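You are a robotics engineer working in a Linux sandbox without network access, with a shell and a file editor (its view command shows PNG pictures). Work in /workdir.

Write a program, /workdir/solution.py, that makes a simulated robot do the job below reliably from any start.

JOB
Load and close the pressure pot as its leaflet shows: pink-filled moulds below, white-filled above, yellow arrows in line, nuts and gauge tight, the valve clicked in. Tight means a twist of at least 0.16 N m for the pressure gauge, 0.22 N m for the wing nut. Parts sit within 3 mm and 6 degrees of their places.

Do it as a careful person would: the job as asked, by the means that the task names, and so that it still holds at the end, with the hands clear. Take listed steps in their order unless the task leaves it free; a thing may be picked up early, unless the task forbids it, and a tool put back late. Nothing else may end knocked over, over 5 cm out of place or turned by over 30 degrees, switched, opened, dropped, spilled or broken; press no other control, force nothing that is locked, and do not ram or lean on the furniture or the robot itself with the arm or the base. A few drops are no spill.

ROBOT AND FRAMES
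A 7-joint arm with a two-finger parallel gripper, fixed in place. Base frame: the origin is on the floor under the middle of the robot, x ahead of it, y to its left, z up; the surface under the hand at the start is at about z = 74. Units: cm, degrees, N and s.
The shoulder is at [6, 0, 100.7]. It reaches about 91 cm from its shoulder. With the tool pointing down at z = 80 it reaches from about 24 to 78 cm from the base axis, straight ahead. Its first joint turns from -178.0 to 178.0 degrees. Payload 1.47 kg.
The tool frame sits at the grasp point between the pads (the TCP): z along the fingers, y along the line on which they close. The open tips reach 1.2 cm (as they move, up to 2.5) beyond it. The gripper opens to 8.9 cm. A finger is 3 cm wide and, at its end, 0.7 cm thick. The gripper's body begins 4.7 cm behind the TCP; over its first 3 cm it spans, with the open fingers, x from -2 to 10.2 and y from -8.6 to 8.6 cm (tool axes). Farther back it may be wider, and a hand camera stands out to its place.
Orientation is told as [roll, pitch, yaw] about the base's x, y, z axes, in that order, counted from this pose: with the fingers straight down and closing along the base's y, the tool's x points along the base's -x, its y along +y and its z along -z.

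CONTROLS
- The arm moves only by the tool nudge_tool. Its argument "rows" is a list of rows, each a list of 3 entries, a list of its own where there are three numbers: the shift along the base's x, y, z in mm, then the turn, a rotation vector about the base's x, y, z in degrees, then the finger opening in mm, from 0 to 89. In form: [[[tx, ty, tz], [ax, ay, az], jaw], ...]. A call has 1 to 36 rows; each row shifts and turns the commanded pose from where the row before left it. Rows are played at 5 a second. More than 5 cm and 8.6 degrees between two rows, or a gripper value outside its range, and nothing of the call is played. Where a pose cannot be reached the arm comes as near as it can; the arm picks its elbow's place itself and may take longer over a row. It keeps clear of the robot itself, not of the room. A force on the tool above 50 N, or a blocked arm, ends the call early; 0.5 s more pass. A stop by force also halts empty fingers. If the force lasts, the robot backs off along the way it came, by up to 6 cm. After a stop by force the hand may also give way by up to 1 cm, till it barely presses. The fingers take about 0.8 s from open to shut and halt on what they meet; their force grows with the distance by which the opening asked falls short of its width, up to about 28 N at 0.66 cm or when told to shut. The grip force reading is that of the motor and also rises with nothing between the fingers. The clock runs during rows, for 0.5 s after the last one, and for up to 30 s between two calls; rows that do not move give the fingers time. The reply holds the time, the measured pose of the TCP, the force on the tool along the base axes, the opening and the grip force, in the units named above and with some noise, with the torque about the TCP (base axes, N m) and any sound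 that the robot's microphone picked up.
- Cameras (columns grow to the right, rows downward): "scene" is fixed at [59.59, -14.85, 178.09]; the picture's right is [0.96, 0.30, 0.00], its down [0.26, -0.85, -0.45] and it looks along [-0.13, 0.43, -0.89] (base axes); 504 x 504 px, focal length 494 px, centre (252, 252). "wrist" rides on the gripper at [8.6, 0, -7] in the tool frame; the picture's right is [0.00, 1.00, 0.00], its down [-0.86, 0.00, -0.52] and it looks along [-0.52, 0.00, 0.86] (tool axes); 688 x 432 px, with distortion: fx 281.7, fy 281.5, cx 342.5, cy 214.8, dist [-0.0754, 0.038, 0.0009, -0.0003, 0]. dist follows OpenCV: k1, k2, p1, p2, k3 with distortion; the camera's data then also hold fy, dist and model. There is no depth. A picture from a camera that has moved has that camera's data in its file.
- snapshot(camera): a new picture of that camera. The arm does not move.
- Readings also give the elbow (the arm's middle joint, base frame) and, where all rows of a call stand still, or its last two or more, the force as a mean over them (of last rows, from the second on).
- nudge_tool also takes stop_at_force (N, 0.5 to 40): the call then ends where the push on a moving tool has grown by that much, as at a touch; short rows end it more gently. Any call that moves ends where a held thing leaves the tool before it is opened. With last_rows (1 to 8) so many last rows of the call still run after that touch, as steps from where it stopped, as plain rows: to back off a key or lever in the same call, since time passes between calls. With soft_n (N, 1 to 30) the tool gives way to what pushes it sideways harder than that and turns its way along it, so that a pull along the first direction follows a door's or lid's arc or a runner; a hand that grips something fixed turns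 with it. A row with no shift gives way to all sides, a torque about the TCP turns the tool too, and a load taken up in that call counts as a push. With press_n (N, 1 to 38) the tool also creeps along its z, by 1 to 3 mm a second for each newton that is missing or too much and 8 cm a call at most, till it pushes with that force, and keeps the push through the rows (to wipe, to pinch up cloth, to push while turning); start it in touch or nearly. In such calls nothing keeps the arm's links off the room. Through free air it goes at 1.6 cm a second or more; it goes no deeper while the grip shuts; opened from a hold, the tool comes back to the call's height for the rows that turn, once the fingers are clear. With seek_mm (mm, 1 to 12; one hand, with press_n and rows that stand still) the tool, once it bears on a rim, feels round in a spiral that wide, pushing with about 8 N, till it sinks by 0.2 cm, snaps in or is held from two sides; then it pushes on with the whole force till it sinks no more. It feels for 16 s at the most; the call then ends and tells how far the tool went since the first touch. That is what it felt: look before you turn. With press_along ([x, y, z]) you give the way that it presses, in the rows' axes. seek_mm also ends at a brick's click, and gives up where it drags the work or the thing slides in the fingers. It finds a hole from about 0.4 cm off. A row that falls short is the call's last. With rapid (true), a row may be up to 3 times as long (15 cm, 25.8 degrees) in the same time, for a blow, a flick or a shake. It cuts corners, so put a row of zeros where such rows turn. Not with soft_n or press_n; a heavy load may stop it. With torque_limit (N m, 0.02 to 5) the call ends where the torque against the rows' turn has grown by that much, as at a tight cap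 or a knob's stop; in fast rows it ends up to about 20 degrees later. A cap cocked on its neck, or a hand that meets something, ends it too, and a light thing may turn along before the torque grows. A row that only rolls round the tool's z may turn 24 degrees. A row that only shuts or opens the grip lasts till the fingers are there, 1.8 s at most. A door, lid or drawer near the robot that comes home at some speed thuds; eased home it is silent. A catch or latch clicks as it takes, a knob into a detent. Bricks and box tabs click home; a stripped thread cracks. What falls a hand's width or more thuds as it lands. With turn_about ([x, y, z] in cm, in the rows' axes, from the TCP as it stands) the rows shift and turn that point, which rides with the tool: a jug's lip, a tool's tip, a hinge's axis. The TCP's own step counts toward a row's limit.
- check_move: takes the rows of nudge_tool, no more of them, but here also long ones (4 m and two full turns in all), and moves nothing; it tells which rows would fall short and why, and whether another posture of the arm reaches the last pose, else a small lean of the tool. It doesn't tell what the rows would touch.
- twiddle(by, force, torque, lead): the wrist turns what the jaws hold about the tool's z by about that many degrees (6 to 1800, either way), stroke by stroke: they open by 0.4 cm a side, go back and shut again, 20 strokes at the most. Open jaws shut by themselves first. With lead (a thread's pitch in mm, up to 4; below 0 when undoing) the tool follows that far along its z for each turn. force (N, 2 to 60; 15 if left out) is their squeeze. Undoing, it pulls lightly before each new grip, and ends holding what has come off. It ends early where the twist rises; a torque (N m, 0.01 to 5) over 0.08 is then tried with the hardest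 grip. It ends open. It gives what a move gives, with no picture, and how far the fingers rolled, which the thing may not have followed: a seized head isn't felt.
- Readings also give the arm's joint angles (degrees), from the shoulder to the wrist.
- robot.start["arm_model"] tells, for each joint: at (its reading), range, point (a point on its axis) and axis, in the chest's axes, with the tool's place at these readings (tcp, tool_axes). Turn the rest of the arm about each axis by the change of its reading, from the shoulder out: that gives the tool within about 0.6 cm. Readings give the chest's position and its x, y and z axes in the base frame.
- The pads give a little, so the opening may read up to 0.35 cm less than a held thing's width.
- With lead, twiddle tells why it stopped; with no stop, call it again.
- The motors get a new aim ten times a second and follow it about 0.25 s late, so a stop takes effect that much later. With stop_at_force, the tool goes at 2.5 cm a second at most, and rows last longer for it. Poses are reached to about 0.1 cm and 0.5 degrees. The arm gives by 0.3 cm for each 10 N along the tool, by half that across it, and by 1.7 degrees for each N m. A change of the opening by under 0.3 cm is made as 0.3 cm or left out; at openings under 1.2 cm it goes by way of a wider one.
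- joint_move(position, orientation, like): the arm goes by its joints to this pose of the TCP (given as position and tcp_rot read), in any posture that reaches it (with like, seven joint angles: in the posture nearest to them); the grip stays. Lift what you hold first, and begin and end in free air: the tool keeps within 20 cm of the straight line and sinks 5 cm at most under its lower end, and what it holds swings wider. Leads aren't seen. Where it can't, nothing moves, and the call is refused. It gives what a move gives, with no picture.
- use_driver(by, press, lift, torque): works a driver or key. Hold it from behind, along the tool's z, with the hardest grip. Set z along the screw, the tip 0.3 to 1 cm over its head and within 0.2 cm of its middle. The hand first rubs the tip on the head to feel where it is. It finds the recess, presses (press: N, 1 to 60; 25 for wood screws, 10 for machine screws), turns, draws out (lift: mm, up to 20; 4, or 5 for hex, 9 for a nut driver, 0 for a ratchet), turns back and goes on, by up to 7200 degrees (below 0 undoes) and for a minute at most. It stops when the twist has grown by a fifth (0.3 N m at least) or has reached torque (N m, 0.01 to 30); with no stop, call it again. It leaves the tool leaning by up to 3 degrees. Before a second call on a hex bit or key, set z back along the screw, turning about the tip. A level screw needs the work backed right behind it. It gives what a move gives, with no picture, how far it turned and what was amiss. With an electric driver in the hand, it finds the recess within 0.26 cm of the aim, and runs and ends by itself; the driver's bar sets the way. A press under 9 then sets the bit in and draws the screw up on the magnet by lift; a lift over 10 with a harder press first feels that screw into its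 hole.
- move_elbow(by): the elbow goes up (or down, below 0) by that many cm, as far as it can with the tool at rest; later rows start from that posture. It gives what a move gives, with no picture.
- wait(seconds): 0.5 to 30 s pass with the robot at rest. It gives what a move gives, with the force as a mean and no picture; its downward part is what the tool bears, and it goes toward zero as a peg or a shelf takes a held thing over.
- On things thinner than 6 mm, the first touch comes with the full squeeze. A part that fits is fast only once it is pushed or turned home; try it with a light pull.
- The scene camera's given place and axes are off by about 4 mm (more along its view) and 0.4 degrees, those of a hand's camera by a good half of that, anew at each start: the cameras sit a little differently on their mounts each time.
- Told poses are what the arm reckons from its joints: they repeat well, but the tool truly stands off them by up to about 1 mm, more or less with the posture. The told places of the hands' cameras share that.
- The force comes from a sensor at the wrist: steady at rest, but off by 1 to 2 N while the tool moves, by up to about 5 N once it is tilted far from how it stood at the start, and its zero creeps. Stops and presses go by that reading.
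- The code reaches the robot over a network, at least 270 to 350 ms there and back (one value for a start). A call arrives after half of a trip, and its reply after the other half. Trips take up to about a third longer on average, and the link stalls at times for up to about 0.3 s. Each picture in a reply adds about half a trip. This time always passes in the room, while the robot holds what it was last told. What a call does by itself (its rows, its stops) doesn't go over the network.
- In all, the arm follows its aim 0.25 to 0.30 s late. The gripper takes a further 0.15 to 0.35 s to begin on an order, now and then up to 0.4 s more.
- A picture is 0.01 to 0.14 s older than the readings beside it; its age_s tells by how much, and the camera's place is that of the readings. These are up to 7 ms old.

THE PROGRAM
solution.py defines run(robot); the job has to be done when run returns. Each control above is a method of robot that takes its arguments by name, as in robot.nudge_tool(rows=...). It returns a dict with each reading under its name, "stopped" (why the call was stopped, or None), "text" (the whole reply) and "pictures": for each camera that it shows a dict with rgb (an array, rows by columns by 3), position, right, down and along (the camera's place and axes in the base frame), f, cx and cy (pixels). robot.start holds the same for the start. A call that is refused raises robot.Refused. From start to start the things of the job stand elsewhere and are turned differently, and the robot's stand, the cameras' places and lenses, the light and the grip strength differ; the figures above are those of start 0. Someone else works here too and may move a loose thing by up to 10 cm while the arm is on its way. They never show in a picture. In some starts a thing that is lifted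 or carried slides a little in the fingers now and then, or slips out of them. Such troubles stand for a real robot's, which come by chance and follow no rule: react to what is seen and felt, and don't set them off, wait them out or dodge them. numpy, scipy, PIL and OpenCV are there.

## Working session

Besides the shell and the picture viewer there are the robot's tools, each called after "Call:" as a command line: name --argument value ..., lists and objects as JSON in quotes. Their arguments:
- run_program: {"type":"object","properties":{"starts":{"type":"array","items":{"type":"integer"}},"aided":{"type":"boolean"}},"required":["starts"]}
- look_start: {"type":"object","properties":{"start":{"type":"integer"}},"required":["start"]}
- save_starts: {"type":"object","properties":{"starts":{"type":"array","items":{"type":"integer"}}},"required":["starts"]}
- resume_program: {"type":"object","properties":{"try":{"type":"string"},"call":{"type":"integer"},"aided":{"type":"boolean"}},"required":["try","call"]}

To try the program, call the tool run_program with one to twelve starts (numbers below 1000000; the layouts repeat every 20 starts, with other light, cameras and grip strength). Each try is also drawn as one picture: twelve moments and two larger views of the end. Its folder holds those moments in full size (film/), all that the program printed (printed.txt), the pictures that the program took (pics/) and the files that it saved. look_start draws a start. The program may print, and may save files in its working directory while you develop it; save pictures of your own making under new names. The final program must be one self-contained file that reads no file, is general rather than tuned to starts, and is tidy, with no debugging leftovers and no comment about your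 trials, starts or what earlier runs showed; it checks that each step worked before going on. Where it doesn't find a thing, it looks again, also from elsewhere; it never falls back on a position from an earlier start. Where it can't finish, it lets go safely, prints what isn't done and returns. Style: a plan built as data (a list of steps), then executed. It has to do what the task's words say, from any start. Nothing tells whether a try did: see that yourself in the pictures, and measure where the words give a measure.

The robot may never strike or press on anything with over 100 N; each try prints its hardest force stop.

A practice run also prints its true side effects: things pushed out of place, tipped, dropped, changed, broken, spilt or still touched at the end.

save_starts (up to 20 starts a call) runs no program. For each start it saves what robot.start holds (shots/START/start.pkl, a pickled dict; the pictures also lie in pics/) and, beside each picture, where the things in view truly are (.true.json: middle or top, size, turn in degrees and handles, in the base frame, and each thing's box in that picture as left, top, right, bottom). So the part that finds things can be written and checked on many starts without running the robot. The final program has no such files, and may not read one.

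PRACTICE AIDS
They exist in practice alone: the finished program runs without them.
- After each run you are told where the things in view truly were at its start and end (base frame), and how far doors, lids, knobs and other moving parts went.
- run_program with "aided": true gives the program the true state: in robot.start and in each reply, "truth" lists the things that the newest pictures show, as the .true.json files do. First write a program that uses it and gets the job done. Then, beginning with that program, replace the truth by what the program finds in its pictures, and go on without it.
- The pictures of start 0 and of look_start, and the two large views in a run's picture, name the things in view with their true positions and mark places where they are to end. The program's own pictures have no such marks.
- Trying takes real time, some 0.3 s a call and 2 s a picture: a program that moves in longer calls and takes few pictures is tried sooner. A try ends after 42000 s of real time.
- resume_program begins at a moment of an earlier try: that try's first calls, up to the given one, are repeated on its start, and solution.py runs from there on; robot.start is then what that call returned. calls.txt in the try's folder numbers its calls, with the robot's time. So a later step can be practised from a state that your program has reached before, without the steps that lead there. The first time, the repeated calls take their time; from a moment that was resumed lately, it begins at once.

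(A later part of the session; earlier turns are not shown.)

```bash
cd /workdir; ls; ls src dev; wc -l src/*.py; cat src/1_geometry.py src/2_shapes.py
```

```text
dev
pics
runs
shots
solution.py
src
start0
tools.py
view
dev:
build.py
collect.py
data.py
ed.py
findtest.py
g0.pkl
g1.pkl
geo2.py
geo_fit.py
leaf1.pkl
leaf11.pkl
leaf13.pkl
leaf17.pkl
leaf18.pkl
leaf2.pkl
leaf3.pkl
leaf4.pkl
leaf5.pkl
leaf7.pkl
leaf8.pkl
leaf9.pkl
lg
lg.sh
meta.py
moves.py
nutobs.py
plan.py
shim.py
src.py
truth.py
v
x_kin.py
x_lib.py

src:
1_geometry.py
2_shapes.py
3_parts.py
4_arm.py
5_vision.py
6_room.py
7_planner.py
8_scene.py
9_hand.py
a_fasten.py
b_job.py
  116 src/1_geometry.py
  140 src/2_shapes.py
  162 src/3_parts.py
  127 src/4_arm.py
  324 src/5_vision.py
  130 src/6_room.py
   85 src/7_planner.py
  179 src/8_scene.py
  121 src/9_hand.py
  143 src/a_fasten.py
  149 src/b_job.py
 1676 total
"""Load and close the pressure pot.

Poses are 4x4 matrices in the robot's base frame, in centimetres and degrees. Each part has one
shape description, from which the program finds it in pictures and keeps the hand clear of it.
The job itself is the list PLAN at the end of the file.
"""
from collections import namedtuple
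from copy import copy
from functools import lru_cache

import cv2
import numpy as np
from scipy.ndimage import binary_fill_holes, distance_transform_edt, map_coordinates
from scipy.spatial.transform import Rotation

TABLE = 74.0
X, Y, Z = np.eye(3)


class Trouble(Exception):
    """A step did not work as intended."""


# ---------------------------------------------------------------- geometry

def shift(x=0.0, y=0.0, z=0.0):
    """A translation; the arguments may be arrays."""
    x, y, z = np.broadcast_arrays(x, y, z)
    pose = np.tile(np.eye(4), x.shape + (1, 1))
    pose[..., :3, 3] = np.stack([x, y, z], -1)
    return pose


def spin(vector):
    """A rotation by a rotation vector, or by each of several."""
    vector = np.asarray(vector, float)
    pose = np.tile(np.eye(4), vector.shape[:-1] + (1, 1))
    turned = Rotation.from_rotvec(vector.reshape(-1, 3), degrees=True).as_matrix()
    pose[..., :3, :3] = turned.reshape(vector.shape[:-1] + (3, 3))
    return pose


def turn(axis, angle):
    return spin(np.multiply.outer(angle, axis))


def small_move(values):
    """The pose for three shifts and three turns."""
    return shift(*values[:3]) @ spin(values[3:])


def inverse(pose):
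    return np.linalg.inv(pose)


def place_of(pose):
    return pose[..., :3, 3]


def rotation_vector(pose):
    return Rotation.from_matrix(pose[..., :3, :3]).as_rotvec(degrees=True)


def carry(pose, points):
    """Points (n, 3) taken along by a pose, or by each of several."""
    return points @ np.swapaxes(pose[..., :3, :3], -1, -2) + pose[..., None, :3, 3]


def raised(pose, height):
    return shift(z=height) @ pose


def turned_in_place(pose, vector):
    """The pose turned about its own origin by a rotation vector in base axes."""
    result = spin(vector) @ pose
    result[..., :3, 3] = place_of(pose)
    return result


def between(start, end, count):
    """Evenly spaced poses from start (left out) to end."""
    share = np.arange(1, count + 1)[:, None] / count
    poses = spin(share * rotation_vector(end @ inverse(start))) @ start
    poses[:, :3, 3] = place_of(start) + share * (place_of(end) - place_of(start))
    return poses


def length(vector):
    return np.linalg.norm(vector, axis=-1)


def unit(vector):
    return vector / np.maximum(length(vector), 1e-9)[..., None]


def apart(one, other):
    return length(place_of(one) - place_of(other))


def angle_between(one, other):
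    return np.degrees(np.arccos(np.clip(np.sum(unit(one) * unit(other), -1), -1, 1)))


def heading(vector):
    return np.degrees(np.arctan2(vector[..., 1], vector[..., 0]))


def wrapped(angle, period=360):
    return (angle + period / 2) % period - period / 2


def grid(*axes):
    """All combinations of the given values, one flat array for each axis."""
    return [values.ravel() for values in np.meshgrid(*axes, indexing='ij')]


# ---------------------------------------------------------------- shapes

def circle(radius, x=0.0, y=0.0):
    angles = np.linspace(0, 2 * np.pi, 24 if radius < 1.5 else 72, endpoint=False)
    return np.c_[x + radius * np.cos(angles), y + radius * np.sin(angles)]


def oval(half_x, half_y, x=0.0, power=3.25):
    rays = circle(2.0) * np.sqrt([half_x, half_y])
    size = np.sum(np.abs(rays / [half_x, half_y]) ** power, 1) ** (1 / power)
    return rays / size[:, None] + [x, 0]


def egg(half_x, half_y, x, y):
    cosine, sine = circle(1.0).T
    return np.c_[x + half_x * cosine, y + half_y * sine * (1 - 0.22 * cosine)]


def rectangle(x0, x1, half_y):
    return np.array([[x0, -half_y], [x1, -half_y], [x1, half_y], [x0, half_y]], float)


def arrow(tail, point):
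    return np.array([[tail, -2.25], [point, 0], [tail, 2.25]])


def along_outline(outline, spacing):
    """Points along a closed outline, and the index of the side that each lies on."""
    sides = np.roll(outline, -1, 0) - outline
    counts = np.ceil(length(sides) / spacing).astype(int)
    side = np.repeat(np.arange(len(outline)), counts)
    share = np.concatenate([(np.arange(n) + 0.5) / n for n in counts])
    return outline[side] + share[:, None] * sides[side], side


def outward_normals(outline):
    sides = np.roll(outline, -1, 0) - outline
    return unit(np.c_[sides[:, 1], -sides[:, 0]])


def inside(outline, points):
    """Which points lie in a convex, anticlockwise outline."""
    normals = outward_normals(outline)
    return np.all(points @ normals.T <= np.sum(outline * normals, 1) + 1e-6, 1)


class Solid:
    """A prism from z0 to z1, perhaps with a hole through it.

    `edge` names the picture channel in which it is brighter than its surroundings;
    `flat` says that only its top face shows so.
    """

    def __init__(self, outline, z0, z1, colour=None, edge=None, hole=None, flat=False, frame=np.eye(4)):
        self.outline, self.hole, self.frame = np.array(outline, float), hole, frame
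        self.z0, self.z1, self.colour, self.edge, self.flat = z0, z1, colour, edge, flat or z1 - z0 < 0.05
        self.ring = hole is not None and np.ptp(hole[:, 0]) > 3

    def covers(self, points):
        covered = inside(self.outline, points)
        return covered if self.hole is None else covered & ~inside(self.hole, points)

    def blocks(self, points, camera):
        """Which of the points the solid hides from the camera, if its hole is left aside."""
        points, camera = carry(inverse(self.frame), points), carry(inverse(self.frame), camera[None])
        sides = outward_normals(self.outline)
        normals = np.vstack([np.c_[sides, np.zeros(len(sides))], Z, -Z])
        room = np.r_[np.sum(self.outline * sides, 1), self.z1, -self.z0] - 0.03 - points @ normals.T
        slope = (camera - points) @ normals.T
        meeting = room / np.where(np.abs(slope) < 1e-9, 1e-9, slope)
        return np.where(slope < 0, meeting, 0).max(1, initial=0) < np.where(slope >= 0, meeting, 1).min(1)

    def convex_pieces(self):
        """The corners of convex pieces that make up the solid."""
        flats = [self.outline]
        if self.ring:
            flats = [np.vstack([np.roll(line, -first, 0)[:4] for line in (self.outline, self.hole)])
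                     for first in range(0, len(self.hole), 3)]
        return [carry(self.frame, np.vstack([np.c_[flat, np.full(len(flat), z)] for z in (self.z0, self.z1)])) for flat in flats]

    def skin(self, spacing):
        """Points all over the surface."""
        low, high = self.outline.min(0), self.outline.max(0)
        face = np.c_[tuple(grid(*[np.arange(a + spacing / 2, b, spacing) for a, b in zip(low, high)]))]
        face = face[self.covers(face)]
        rim = [along_outline(line, spacing)[0] for line in (self.outline, self.hole) if line is not None]
        rim = np.vstack(rim + [self.outline])
        if len(self.outline) > 12:
            rim = rim[np.unique(np.round(rim / spacing * 1.5), axis=0, return_index=True)[1]]
        levels = np.linspace(self.z0, self.z1, int((self.z1 - self.z0) / spacing) + 2)
        layers = [(face, self.z0), (face, self.z1)] + [(rim, z) for z in levels]
        return carry(self.frame, np.vstack([np.c_[flat, np.full(len(flat), z)] for flat, z in layers]))


def skin_of(solids, spacing):
    return np.vstack([solid.skin(spacing) for solid in solids])


# ---------------------------------------------------------------- the hand

HAND_DOWN = np.diag([-1.0, 1.0, -1.0, 1.0])
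CAMERA = shift(8.6, 0, -7) @ turn(Y, -31.1) @ turn(Z, 90)
PAD_HALF = 1.55
WIDE_OPEN = 8.9


def tip_reach(opening):
    """How far the fingertips stand beyond the TCP; they swing on an arc."""
    return np.sqrt(5.5 ** 2 - (opening / 2 - 0.9) ** 2) - 3.0


def slab(profile, half_x, side=1):
    """A piece of the hand, from its (y, z) profile and half thickness."""
    points = np.array(profile, float) * [side, 1]
    return Solid(cv2.convexHull(points.astype(np.float32))[:, 0], -half_x, half_x, frame=spin(unit(X + Y + Z) * 120))


def finger_solids(opening):
    y, z = opening / 2, tip_reach(opening)
    pieces = [([(y, z), (y + 0.7, z), (y + 0.7, z - 4.1), (y, z - 4.1)], PAD_HALF),
              ([(y + 0.7, z - 1.0), (y + 1.25, z - 1.1), (y + 1.4, z - 4.6), (y + 0.3, z - 4.6)], 0.95),
              ([(y + 1.3, z - 3.2), (y + 3.3, z - 5.5), (5.3 + 0.84 * y, -4.7 - 0.5 * y), (5.3 + 0.84 * y, -9.6),
                (1.5, -7.6), (y + 0.3, z - 4.6)], 1.5)]
    return [slab(profile, half, side) for profile, half in pieces for side in (1, -1)]


BODY = [Solid(oval(2.6, 5.0), -7.0, -4.6), Solid(oval(3.4, 5.2), -11.0, -7.0), Solid(circle(4.3), -21.0, -11.0),
        Solid(rectangle(-5.5, -2.5, 1.8), -12.0, -8.0), Solid(rectangle(3.0, 9.5, 1.5), -12.5, -9.5),
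        Solid(rectangle(-1.4, 1.4, 1.3), -2.8, 0.2, frame=CAMERA)]


@lru_cache(None)
def hand_skin(opening):
    """Points all over the hand, closest on the fingertips."""
    fingers = finger_solids(opening)
    points = skin_of(fingers[4:] + BODY, 0.8)
    points = points[np.unique(np.round(points / 0.9), axis=0, return_index=True)[1]]
    return np.vstack([skin_of(fingers[:4], 0.6), points])
```

```bash
cd /workdir; cat src/3_parts.py src/4_arm.py
```

```text
# ---------------------------------------------------------------- the parts

Grip = namedtuple('Grip', 'pose width opening squeeze cost final')
"""A way to hold a part: the tool's pose in the part's frame, the jaws' openings, and whether it serves to fit it."""

UPRIGHT = np.eye(4)
ALL_ROUND = range(0, 360, 15)


def pinches(point, width, opening, yaws, tilts, reach, rest=UPRIGHT, squeeze=0.0, cost=0.0, final=True, offset=0.0):
    """Grips from above on a resting part, with the fingertips `reach` lower than the pinched point.

    At yaw 0 the jaws close along y; a tilt above 0 leans the hand so that its camera comes on top.
    """
    grips = []
    for yaw, tilt in zip(*grid(yaws, tilts)):
        sine, cosine = abs(np.sin(np.radians(tilt))), np.cos(np.radians(tilt))
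        depth = min(reach / (sine + cosine), PAD_HALF)
        on_pad = shift(np.sign(tilt) * (PAD_HALF - depth) + offset, 0, depth - tip_reach(width))
        pose = inverse(rest) @ shift(*point) @ turn(Z, yaw) @ turn(Y, tilt) @ HAND_DOWN @ on_pad
        grips.append(Grip(pose, width, opening, squeeze, cost + abs(tilt) / (60 if tilt > 0 else 40), final))
    return grips


def wall_pinches(radius, height, width, opening, reach):
    grips = pinches((0, radius, height), width, opening, (0, 180), (0, 20, 40), reach)
    return [grip._replace(pose=turn(Z, yaw) @ grip.pose, final=grip.cost < 0.5) for yaw in ALL_ROUND for grip in grips]


class Kind:
    """A kind of thing. Its origin is the middle of its underside as assembled, with z up.

    `rests` are the ways in which it may lie on the table, `stages` those in which it can be put down,
    and `period` is the turn about z after which it is the same again (0: any).
    """

    def __init__(self, name, solids, grips=(), period=360, rests=(UPRIGHT,), stages=None):
        self.name, self.solids, self.grips, self.period = name, solids, grips, period
        self.rests, self.stages = rests, stages or rests
        self.skin = skin_of(solids, 0.15)
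        self.rough_skin = skin_of(solids, 0.7)
        self.middle = (self.skin.min(0) + self.skin.max(0)) / 2
        self.radius = length(self.skin - self.middle).max()


STUDS = [(5.8, 7.8), (-5.8, -7.8), (-5.8, 7.8), (5.8, -7.8)]
PLATE_TOP, DISC_TOP, STUD_TOP, SHELF_TOP, LID_TOP, PORT_TOP = 1.05, 1.72, 10.8, 3.0, 0.5, 1.95
TRAY_X, PORT_Y = 3.3, 4.6
LEGS = [(x, y) for x in (1.6, -1.6) for y in (5.7, -5.7)]


def tray_rims(z):
    return [Solid(oval(2.36, 4.56, x), z, z + 0.3, 'black', 'dark', oval(2.1, 4.3, x)) for x in (TRAY_X, -TRAY_X)]


def lying(height, angle=90):
    return shift(z=height) @ turn(X, angle)


BASE = Kind(
    'base',
    [Solid(rectangle(-8, 9.2, 9.2), 0, PLATE_TOP, 'blue', 'blue', flat=True),
     Solid(arrow(7.76, 9.17), PLATE_TOP, PLATE_TOP + 0.02, 'yellow', 'yellow'),
     Solid(circle(6.9), PLATE_TOP, DISC_TOP, 'grey')] + tray_rims(DISC_TOP)
    + [Solid(circle(0.74, x, y), DISC_TOP, DISC_TOP + 0.3, 'black', 'dark', circle(0.44, x, y)) for x, y in LEGS]
    + [Solid(circle(0.4, x, y), PLATE_TOP, STUD_TOP) for x, y in STUDS])
FILLS = (1.9, -1.9)
ACROSS = dict(width=3.85, opening=4.7, yaws=(90, 270), squeeze=3.45)


def mould_solids(bottom):
    return ([Solid(oval(1.88, 4.11, power=3.55), bottom, 1.52, 'magenta', 'magenta')]
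            + [Solid(side * egg(1.55, 1.35, 0.09, 1.9), 1.53, 1.56, 'fill', 'green') for side in (1, -1)])


MOULD_IN_TRAY = Kind('mould', mould_solids(0.35))
MOULD = Kind(
    'mould', mould_solids(0),
    [grip for y in (0, 2.5, -2.5) for grip in pinches((0, y, 1.1), tilts=(0, 15, 30), reach=0.6, cost=abs(y) / 5, **ACROSS)]
    + pinches((0, 0, 1.0), tilts=(-25, 30, 45), reach=0.8, final=False, **ACROSS)
    + pinches((0, 0, 1.0), 8.25, WIDE_OPEN, (0, 180), (0, 20, 40), 0.8, squeeze=7.8, cost=2, final=False), 180)
SHELF = Kind(
    'shelf',
    [Solid(circle(6.6), SHELF_TOP - 0.3, SHELF_TOP, 'white', 'blue', flat=True),
     Solid(circle(0.62), SHELF_TOP, 5.7, 'black', 'dark')] + tray_rims(SHELF_TOP)
    + [Solid(circle(0.35, x, y), 0, SHELF_TOP - 0.3) for x, y in LEGS],
    pinches((0, 0, 4.9), 1.25, 3.0, ALL_ROUND, (0, 15, 30), 1.2), 180)
BARREL = Kind(
    'barrel', [Solid(circle(7.6), 0, 7.5, 'glass', 'glass', circle(7.0))], wall_pinches(7.25, 6.6, 0.72, 2.2, 1.0), 0)
SEAL = Kind(
    'seal', [Solid(circle(8.2), 0, 1.08, 'red', 'red', circle(6.88), flat=True)], wall_pinches(7.5, 0.7, 1.42, 2.8, 0.55), 0)
LID = Kind(
    'lid',
    [Solid(rectangle(-8, 8, 9.2), 0, LID_TOP, 'blue', 'blue', flat=True),
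     Solid(arrow(6.52, 7.93), LID_TOP, LID_TOP + 0.02, 'yellow', 'yellow'),
     Solid(circle(1.18), LID_TOP, 2.8, 'black', 'yellow')]
    + [Solid(circle(0.9, 0, y), LID_TOP, PORT_TOP, 'brass', 'yellow', circle(0.38, 0, y), True) for y in (PORT_Y, -PORT_Y)]
    + [Solid(circle(0.48, x, y), LID_TOP - 0.02, LID_TOP, None, 'yellow') for x, y in STUDS],
    pinches((0, 0, 2.0), 2.37, 3.8, ALL_ROUND, (0, 15, 30), 1.2))
WING = np.array([(0.66, 0.28), (1.67, 0.73), (1.88, 1.85), (1.74, 2.1), (1.5, 2.19), (1.05, 2.18), (0.66, 1.33)])
NUT_FLAT, NUT_PROPPED, VALVE_FLAT, GAUGE_FLAT = lying(0.78), lying(1.25, 120), lying(1.1), lying(2.1)
NUT = Kind(
    'wing nut',
    [Solid(circle(0.75), 0, 1.2, 'steel', 'shiny', circle(0.4))]
    + [Solid(WING, -0.17, 0.17, 'steel', 'shiny', frame=turn(Z, yaw) @ turn(X, 90)) for yaw in (0, 180)],
    pinches((0, 0, 0.8), 1.55, 3.0, (0, 180), (0,), 0.55) + pinches((0, 0, 0.8), 1.55, 3.0, (0, 180), (15, 30), 0.6)
    + pinches((0, -1.85, 0.8), 3.8, 5.0, (90, 270), (-25, 0, 20, 35, 48, 60), 0.67, NUT_FLAT, final=False)
    + pinches((0, -1.1, 0.8), 2.2, 3.6, (0, 180), (0,), 0.67, NUT_FLAT, cost=0.7, final=False)
    + pinches((0, -1.65, 0.36), 3.8, 5.0, (90, 270), (-20, 0, 20), 0.23, NUT_PROPPED, cost=1.5, final=False),
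    180, (UPRIGHT, NUT_FLAT, NUT_PROPPED), (UPRIGHT, NUT_FLAT))
VALVE = Kind(
    'valve',
    [Solid(circle(0.35), 0, 1.05, 'brass', 'yellow'), Solid(circle(0.86), 1.05, 2.3, 'brass', 'yellow'),
     Solid(circle(1.08), 2.3, 3.85, 'red', 'red')],
    pinches((0, -3.05, 1.1), 2.17, 3.6, (90, 270), (-30, -15, 0, 15, 30, 45, 58), 0.95, VALVE_FLAT)
    + pinches((0, -1.95, 1.1), 3.9, 5.1, (0, 180), (0, 20, 35, 50), 0.95, VALVE_FLAT, cost=0.7, final=False),
    0, (VALVE_FLAT,))
GAUGE = Kind(
    'gauge',
    [Solid(circle(0.35), 0, 0.9, None, 'yellow'), Solid(circle(0.65), 0.9, 1.8, 'brass'),
     Solid(circle(2.1), 1.8, 3.68, 'black', 'dark'), Solid(circle(1.86), 3.68, 3.7, 'white', 'light')],
    pinches((0, 0, 2.9), 4.12, 5.4, ALL_ROUND, (0, 15, 30, 45), 1.0)
    + pinches((0, -2.75, 2.1), 4.12, 5.4, (90, 270), (-30, -15, 0, 15, 30, 45, 58), 1.1, GAUGE_FLAT, cost=0.3),
    0, (UPRIGHT, GAUGE_FLAT), (GAUGE_FLAT,))
BLOCK = Kind('drilled block', [Solid(rectangle(-6, 6, 2.5), 0, 1.8, 'wood', 'wood')], period=180)
LEAFLET = Kind('leaflet', [Solid(rectangle(0, 30, 21), 0, 0.04, 'white', 'paper', frame=turn(Y, -62))])


class Seat:
    """A part's place in the pot, told from the part in the seat `support`.

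    `depth` is how far the part goes down between close neighbours; `any_yaw` lets it be turned any way.
    """

    def __init__(self, kind, support, place, depth, any_yaw=False, pink=False):
        self.kind, self.support, self.place, self.depth, self.pink = kind, support, shift(*place), depth, pink
        self.period = 0 if any_yaw else kind.period


BASE_SEAT = Seat(BASE, None, (0, 0, 0), 0)
LOWER_TRAYS = [Seat(MOULD, BASE_SEAT, (x, 0, DISC_TOP), 0.3, pink=True) for x in (-TRAY_X, TRAY_X)]
SHELF_SEAT = Seat(SHELF, BASE_SEAT, (0, 0, DISC_TOP), 0.3)
UPPER_TRAYS = [Seat(MOULD, SHELF_SEAT, (x, 0, SHELF_TOP), 0.3) for x in (-TRAY_X, TRAY_X)]
BARREL_SEAT = Seat(BARREL, BASE_SEAT, (0, 0, 1.15), 5.2)
SEAL_SEAT = Seat(SEAL, BASE_SEAT, (0, 0, 7.95), 0.7)
LID_SEAT = Seat(LID, BASE_SEAT, (0, 0, 9.05), 1.75)
NUT_SEATS = [Seat(NUT, LID_SEAT, (x, y, 1.35), 0.4, any_yaw=True) for x, y in STUDS]
VALVE_PORT = Seat(VALVE, LID_SEAT, (0, PORT_Y, 1.35), 0.6)
GAUGE_PORT = Seat(GAUGE, LID_SEAT, (0, -PORT_Y, 1.35), 0.6)


class Thing:
    """One thing on the table. `seat` is set once it sits in the pot."""

    def __init__(self, kind, pose=None):
        self.kind, self.pose, self.seat, self.pinkness = kind, pose, None, 0.0

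    @property
    def middle(self):
        return carry(self.pose, self.kind.middle[None])[0]


# ---------------------------------------------------------------- the arm

class Chain:
    """Kinematics of the arm. The third joint is held, which keeps the elbow up."""

    def __init__(self, start):
        model = start['arm_model']
        chest = shift(*start['chest position'])
        chest[:3, :3] = Rotation.from_matrix(np.transpose(start['chest axes'])).as_matrix()
        self.tool = shift(*model['tcp'])
        self.tool[:3, :3] = Rotation.from_matrix(np.transpose(model['tool_axes'])).as_matrix()
        self.tool = chest @ self.tool
        self.at, self.limits = np.array(model['at']), np.array(model['range'])
        self.points = carry(chest, np.array(model['point']))
        self.axes = unit(np.array(model['axis']) @ chest[:3, :3].T)
        self.shoulder = self.points[0]
        bends = np.tile(self.at, (180, 1))
        bends[:, 3] = np.linspace(*self.limits[3], 180)
        self.limits[3, 0] = bends[length(self.forward(bends)[1][:, 5] - self.shoulder).argmax(), 3]

    def forward(self, joints):
        """Tool poses, joint places and joint axes for each row of joint angles."""
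        angles = np.radians(joints - self.at)[..., None, None]
        cross = np.cross(np.eye(3), self.axes[:, None])
        steps = np.tile(np.eye(4), joints.shape + (1, 1))
        steps[..., :3, :3] = np.eye(3) + np.sin(angles) * cross + (1 - np.cos(angles)) * (cross @ cross)
        steps[..., :3, 3] = self.points - (steps[..., :3, :3] @ self.points[..., None])[..., 0]
        for joint in range(1, 7):
            steps[:, joint] = steps[:, joint - 1] @ steps[:, joint]
        places = (steps[..., :3, :3] @ self.points[..., None])[..., 0] + place_of(steps)
        return steps[:, 6] @ self.tool, places, (steps[..., :3, :3] @ self.axes[..., None])[..., 0]

    def first_guess(self, poses):
        joints = np.tile([0.0, 20, 0, 80, 0, 60, 0], (len(poses), 1))
        joints[:, 0] = heading(place_of(poses) - 24.7 * poses[:, :3, 2] - self.shoulder)
        tool = self.forward(joints)[0]
        swing = unit(np.cross(poses[:, :3, 2], tool[:, :3, 2])) * angle_between(poses[:, :3, 2], tool[:, :3, 2])[:, None]
        joints[:, 6] = heading((inverse(tool) @ spin(swing) @ poses)[:, :3, 0])
        return joints

    def solve(self, poses, near=None):
        """Joint angles for tool poses, and the degrees that each posture has to spare (below 0: out of reach)."""
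        joints = self.first_guess(poses) if near is None else np.tile(near, (len(poses), 1)).astype(float)
        miss = np.zeros(len(poses))
        busy = np.arange(len(poses))
        for _ in range(40):
            tool, places, axes = self.forward(joints[busy])
            twist = rotation_vector(poses[busy, :3, :3] @ np.swapaxes(tool[:, :3, :3], 1, 2))
            error = np.c_[place_of(poses[busy]) - place_of(tool), 20 * np.radians(twist)]
            slopes = np.concatenate([np.cross(axes, place_of(tool)[:, None] - places), 20 * axes], 2)
            slopes[:, 2] = 0
            gram = np.swapaxes(slopes, 1, 2) @ slopes + 0.5 * np.eye(6)
            step = np.degrees(slopes @ np.linalg.solve(gram, error[..., None]))[..., 0]
            joints[busy] += step * np.minimum(1, 20 / (np.abs(step).max(1, keepdims=True) + 1e-9))
            joints[:, 3] = np.maximum(joints[:, 3], self.limits[3, 0] + 3)
            miss[busy] = length(error)
            busy = busy[miss[busy] > 0.01]
            if not len(busy):
                break
        if near is None:
            joints[:, 6] = wrapped(joints[:, 6])
        spare = np.minimum(joints - self.limits[:, 0], self.limits[:, 1] - joints).min(1)
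        return joints, np.where(miss < 0.05, spare, -1.0)


class Arm:
    """The robot's controls. Keeps the commanded pose (`aim`) beside the measured one (`pose`)."""

    def __init__(self, robot):
        self.robot = robot
        self.chain = Chain(robot.start)
        self.jaw = WIDE_OPEN
        self.read(robot.start)
        self.aim = self.pose

    def read(self, reply):
        self.pose = shift(*reply['position'])
        self.pose[:3, :3] = Rotation.from_euler('xyz', reply['tcp_rot'], degrees=True).as_matrix() @ HAND_DOWN[:3, :3]
        self.joints = np.array(reply['joint angles'], float)
        self.force, self.torque = np.array(reply['ft_force']), np.array(reply['ft_torque'])
        self.width = reply['grip_width']
        self.stopped = reply.get('stopped')
        self.text = reply.get('text', '')

    def follow(self, poses, **options):
        """Goes through the poses, one row each. True if no stop came on the way."""
        for first in range(0, len(poses), 36):
            part = np.array(poses[first:first + 36])
            before = np.concatenate([[self.aim], part[:-1]])
            shifts, turns = 10 * (place_of(part) - place_of(before)), rotation_vector(part @ inverse(before))
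            rows = [[s.round(4).tolist(), t.round(5).tolist(), 10 * float(self.jaw)] for s, t in zip(shifts, turns)]
            self.read(self.robot.nudge_tool(rows=rows, **options))
            self.aim = self.pose if self.stopped or 'press_n' in options else part[-1]
            if self.stopped:
                return False
        return True

    def steps_to(self, start, goal, step=3.0):
        turning = length(rotation_vector(goal @ inverse(start)))
        return between(start, goal, int(max(apart(start, goal) / step, turning / 7)) + 1)

    def go(self, goal, step=3.0, **options):
        return self.follow(self.steps_to(self.aim, goal, step), **options)

    def close_in(self, goal, step=3.0, **options):
        """Like `go`, but makes up for what the measured pose lacks of the commanded one."""
        return self.go(goal @ inverse(self.pose) @ self.aim, step, **options)

    def swing(self, goal, joints):
        """Goes to the goal by the joints. True if no stop came on the way."""
        angles = Rotation.from_matrix((goal @ HAND_DOWN)[:3, :3]).as_euler('xyz', degrees=True)
        self.read(self.robot.joint_move(position=place_of(goal).tolist(), orientation=angles.tolist(),
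                                        like=joints.tolist()))
        self.aim = self.pose if self.stopped else goal
        return not self.stopped

    def set_jaw(self, opening):
        self.jaw = float(np.clip(opening, 0, WIDE_OPEN))
        self.follow([self.aim])

    def rest(self, seconds=0.5):
        self.read(self.robot.wait(seconds=seconds))

    def picture(self, camera='wrist'):
        return self.robot.snapshot(camera=camera)['pictures'][camera]
```

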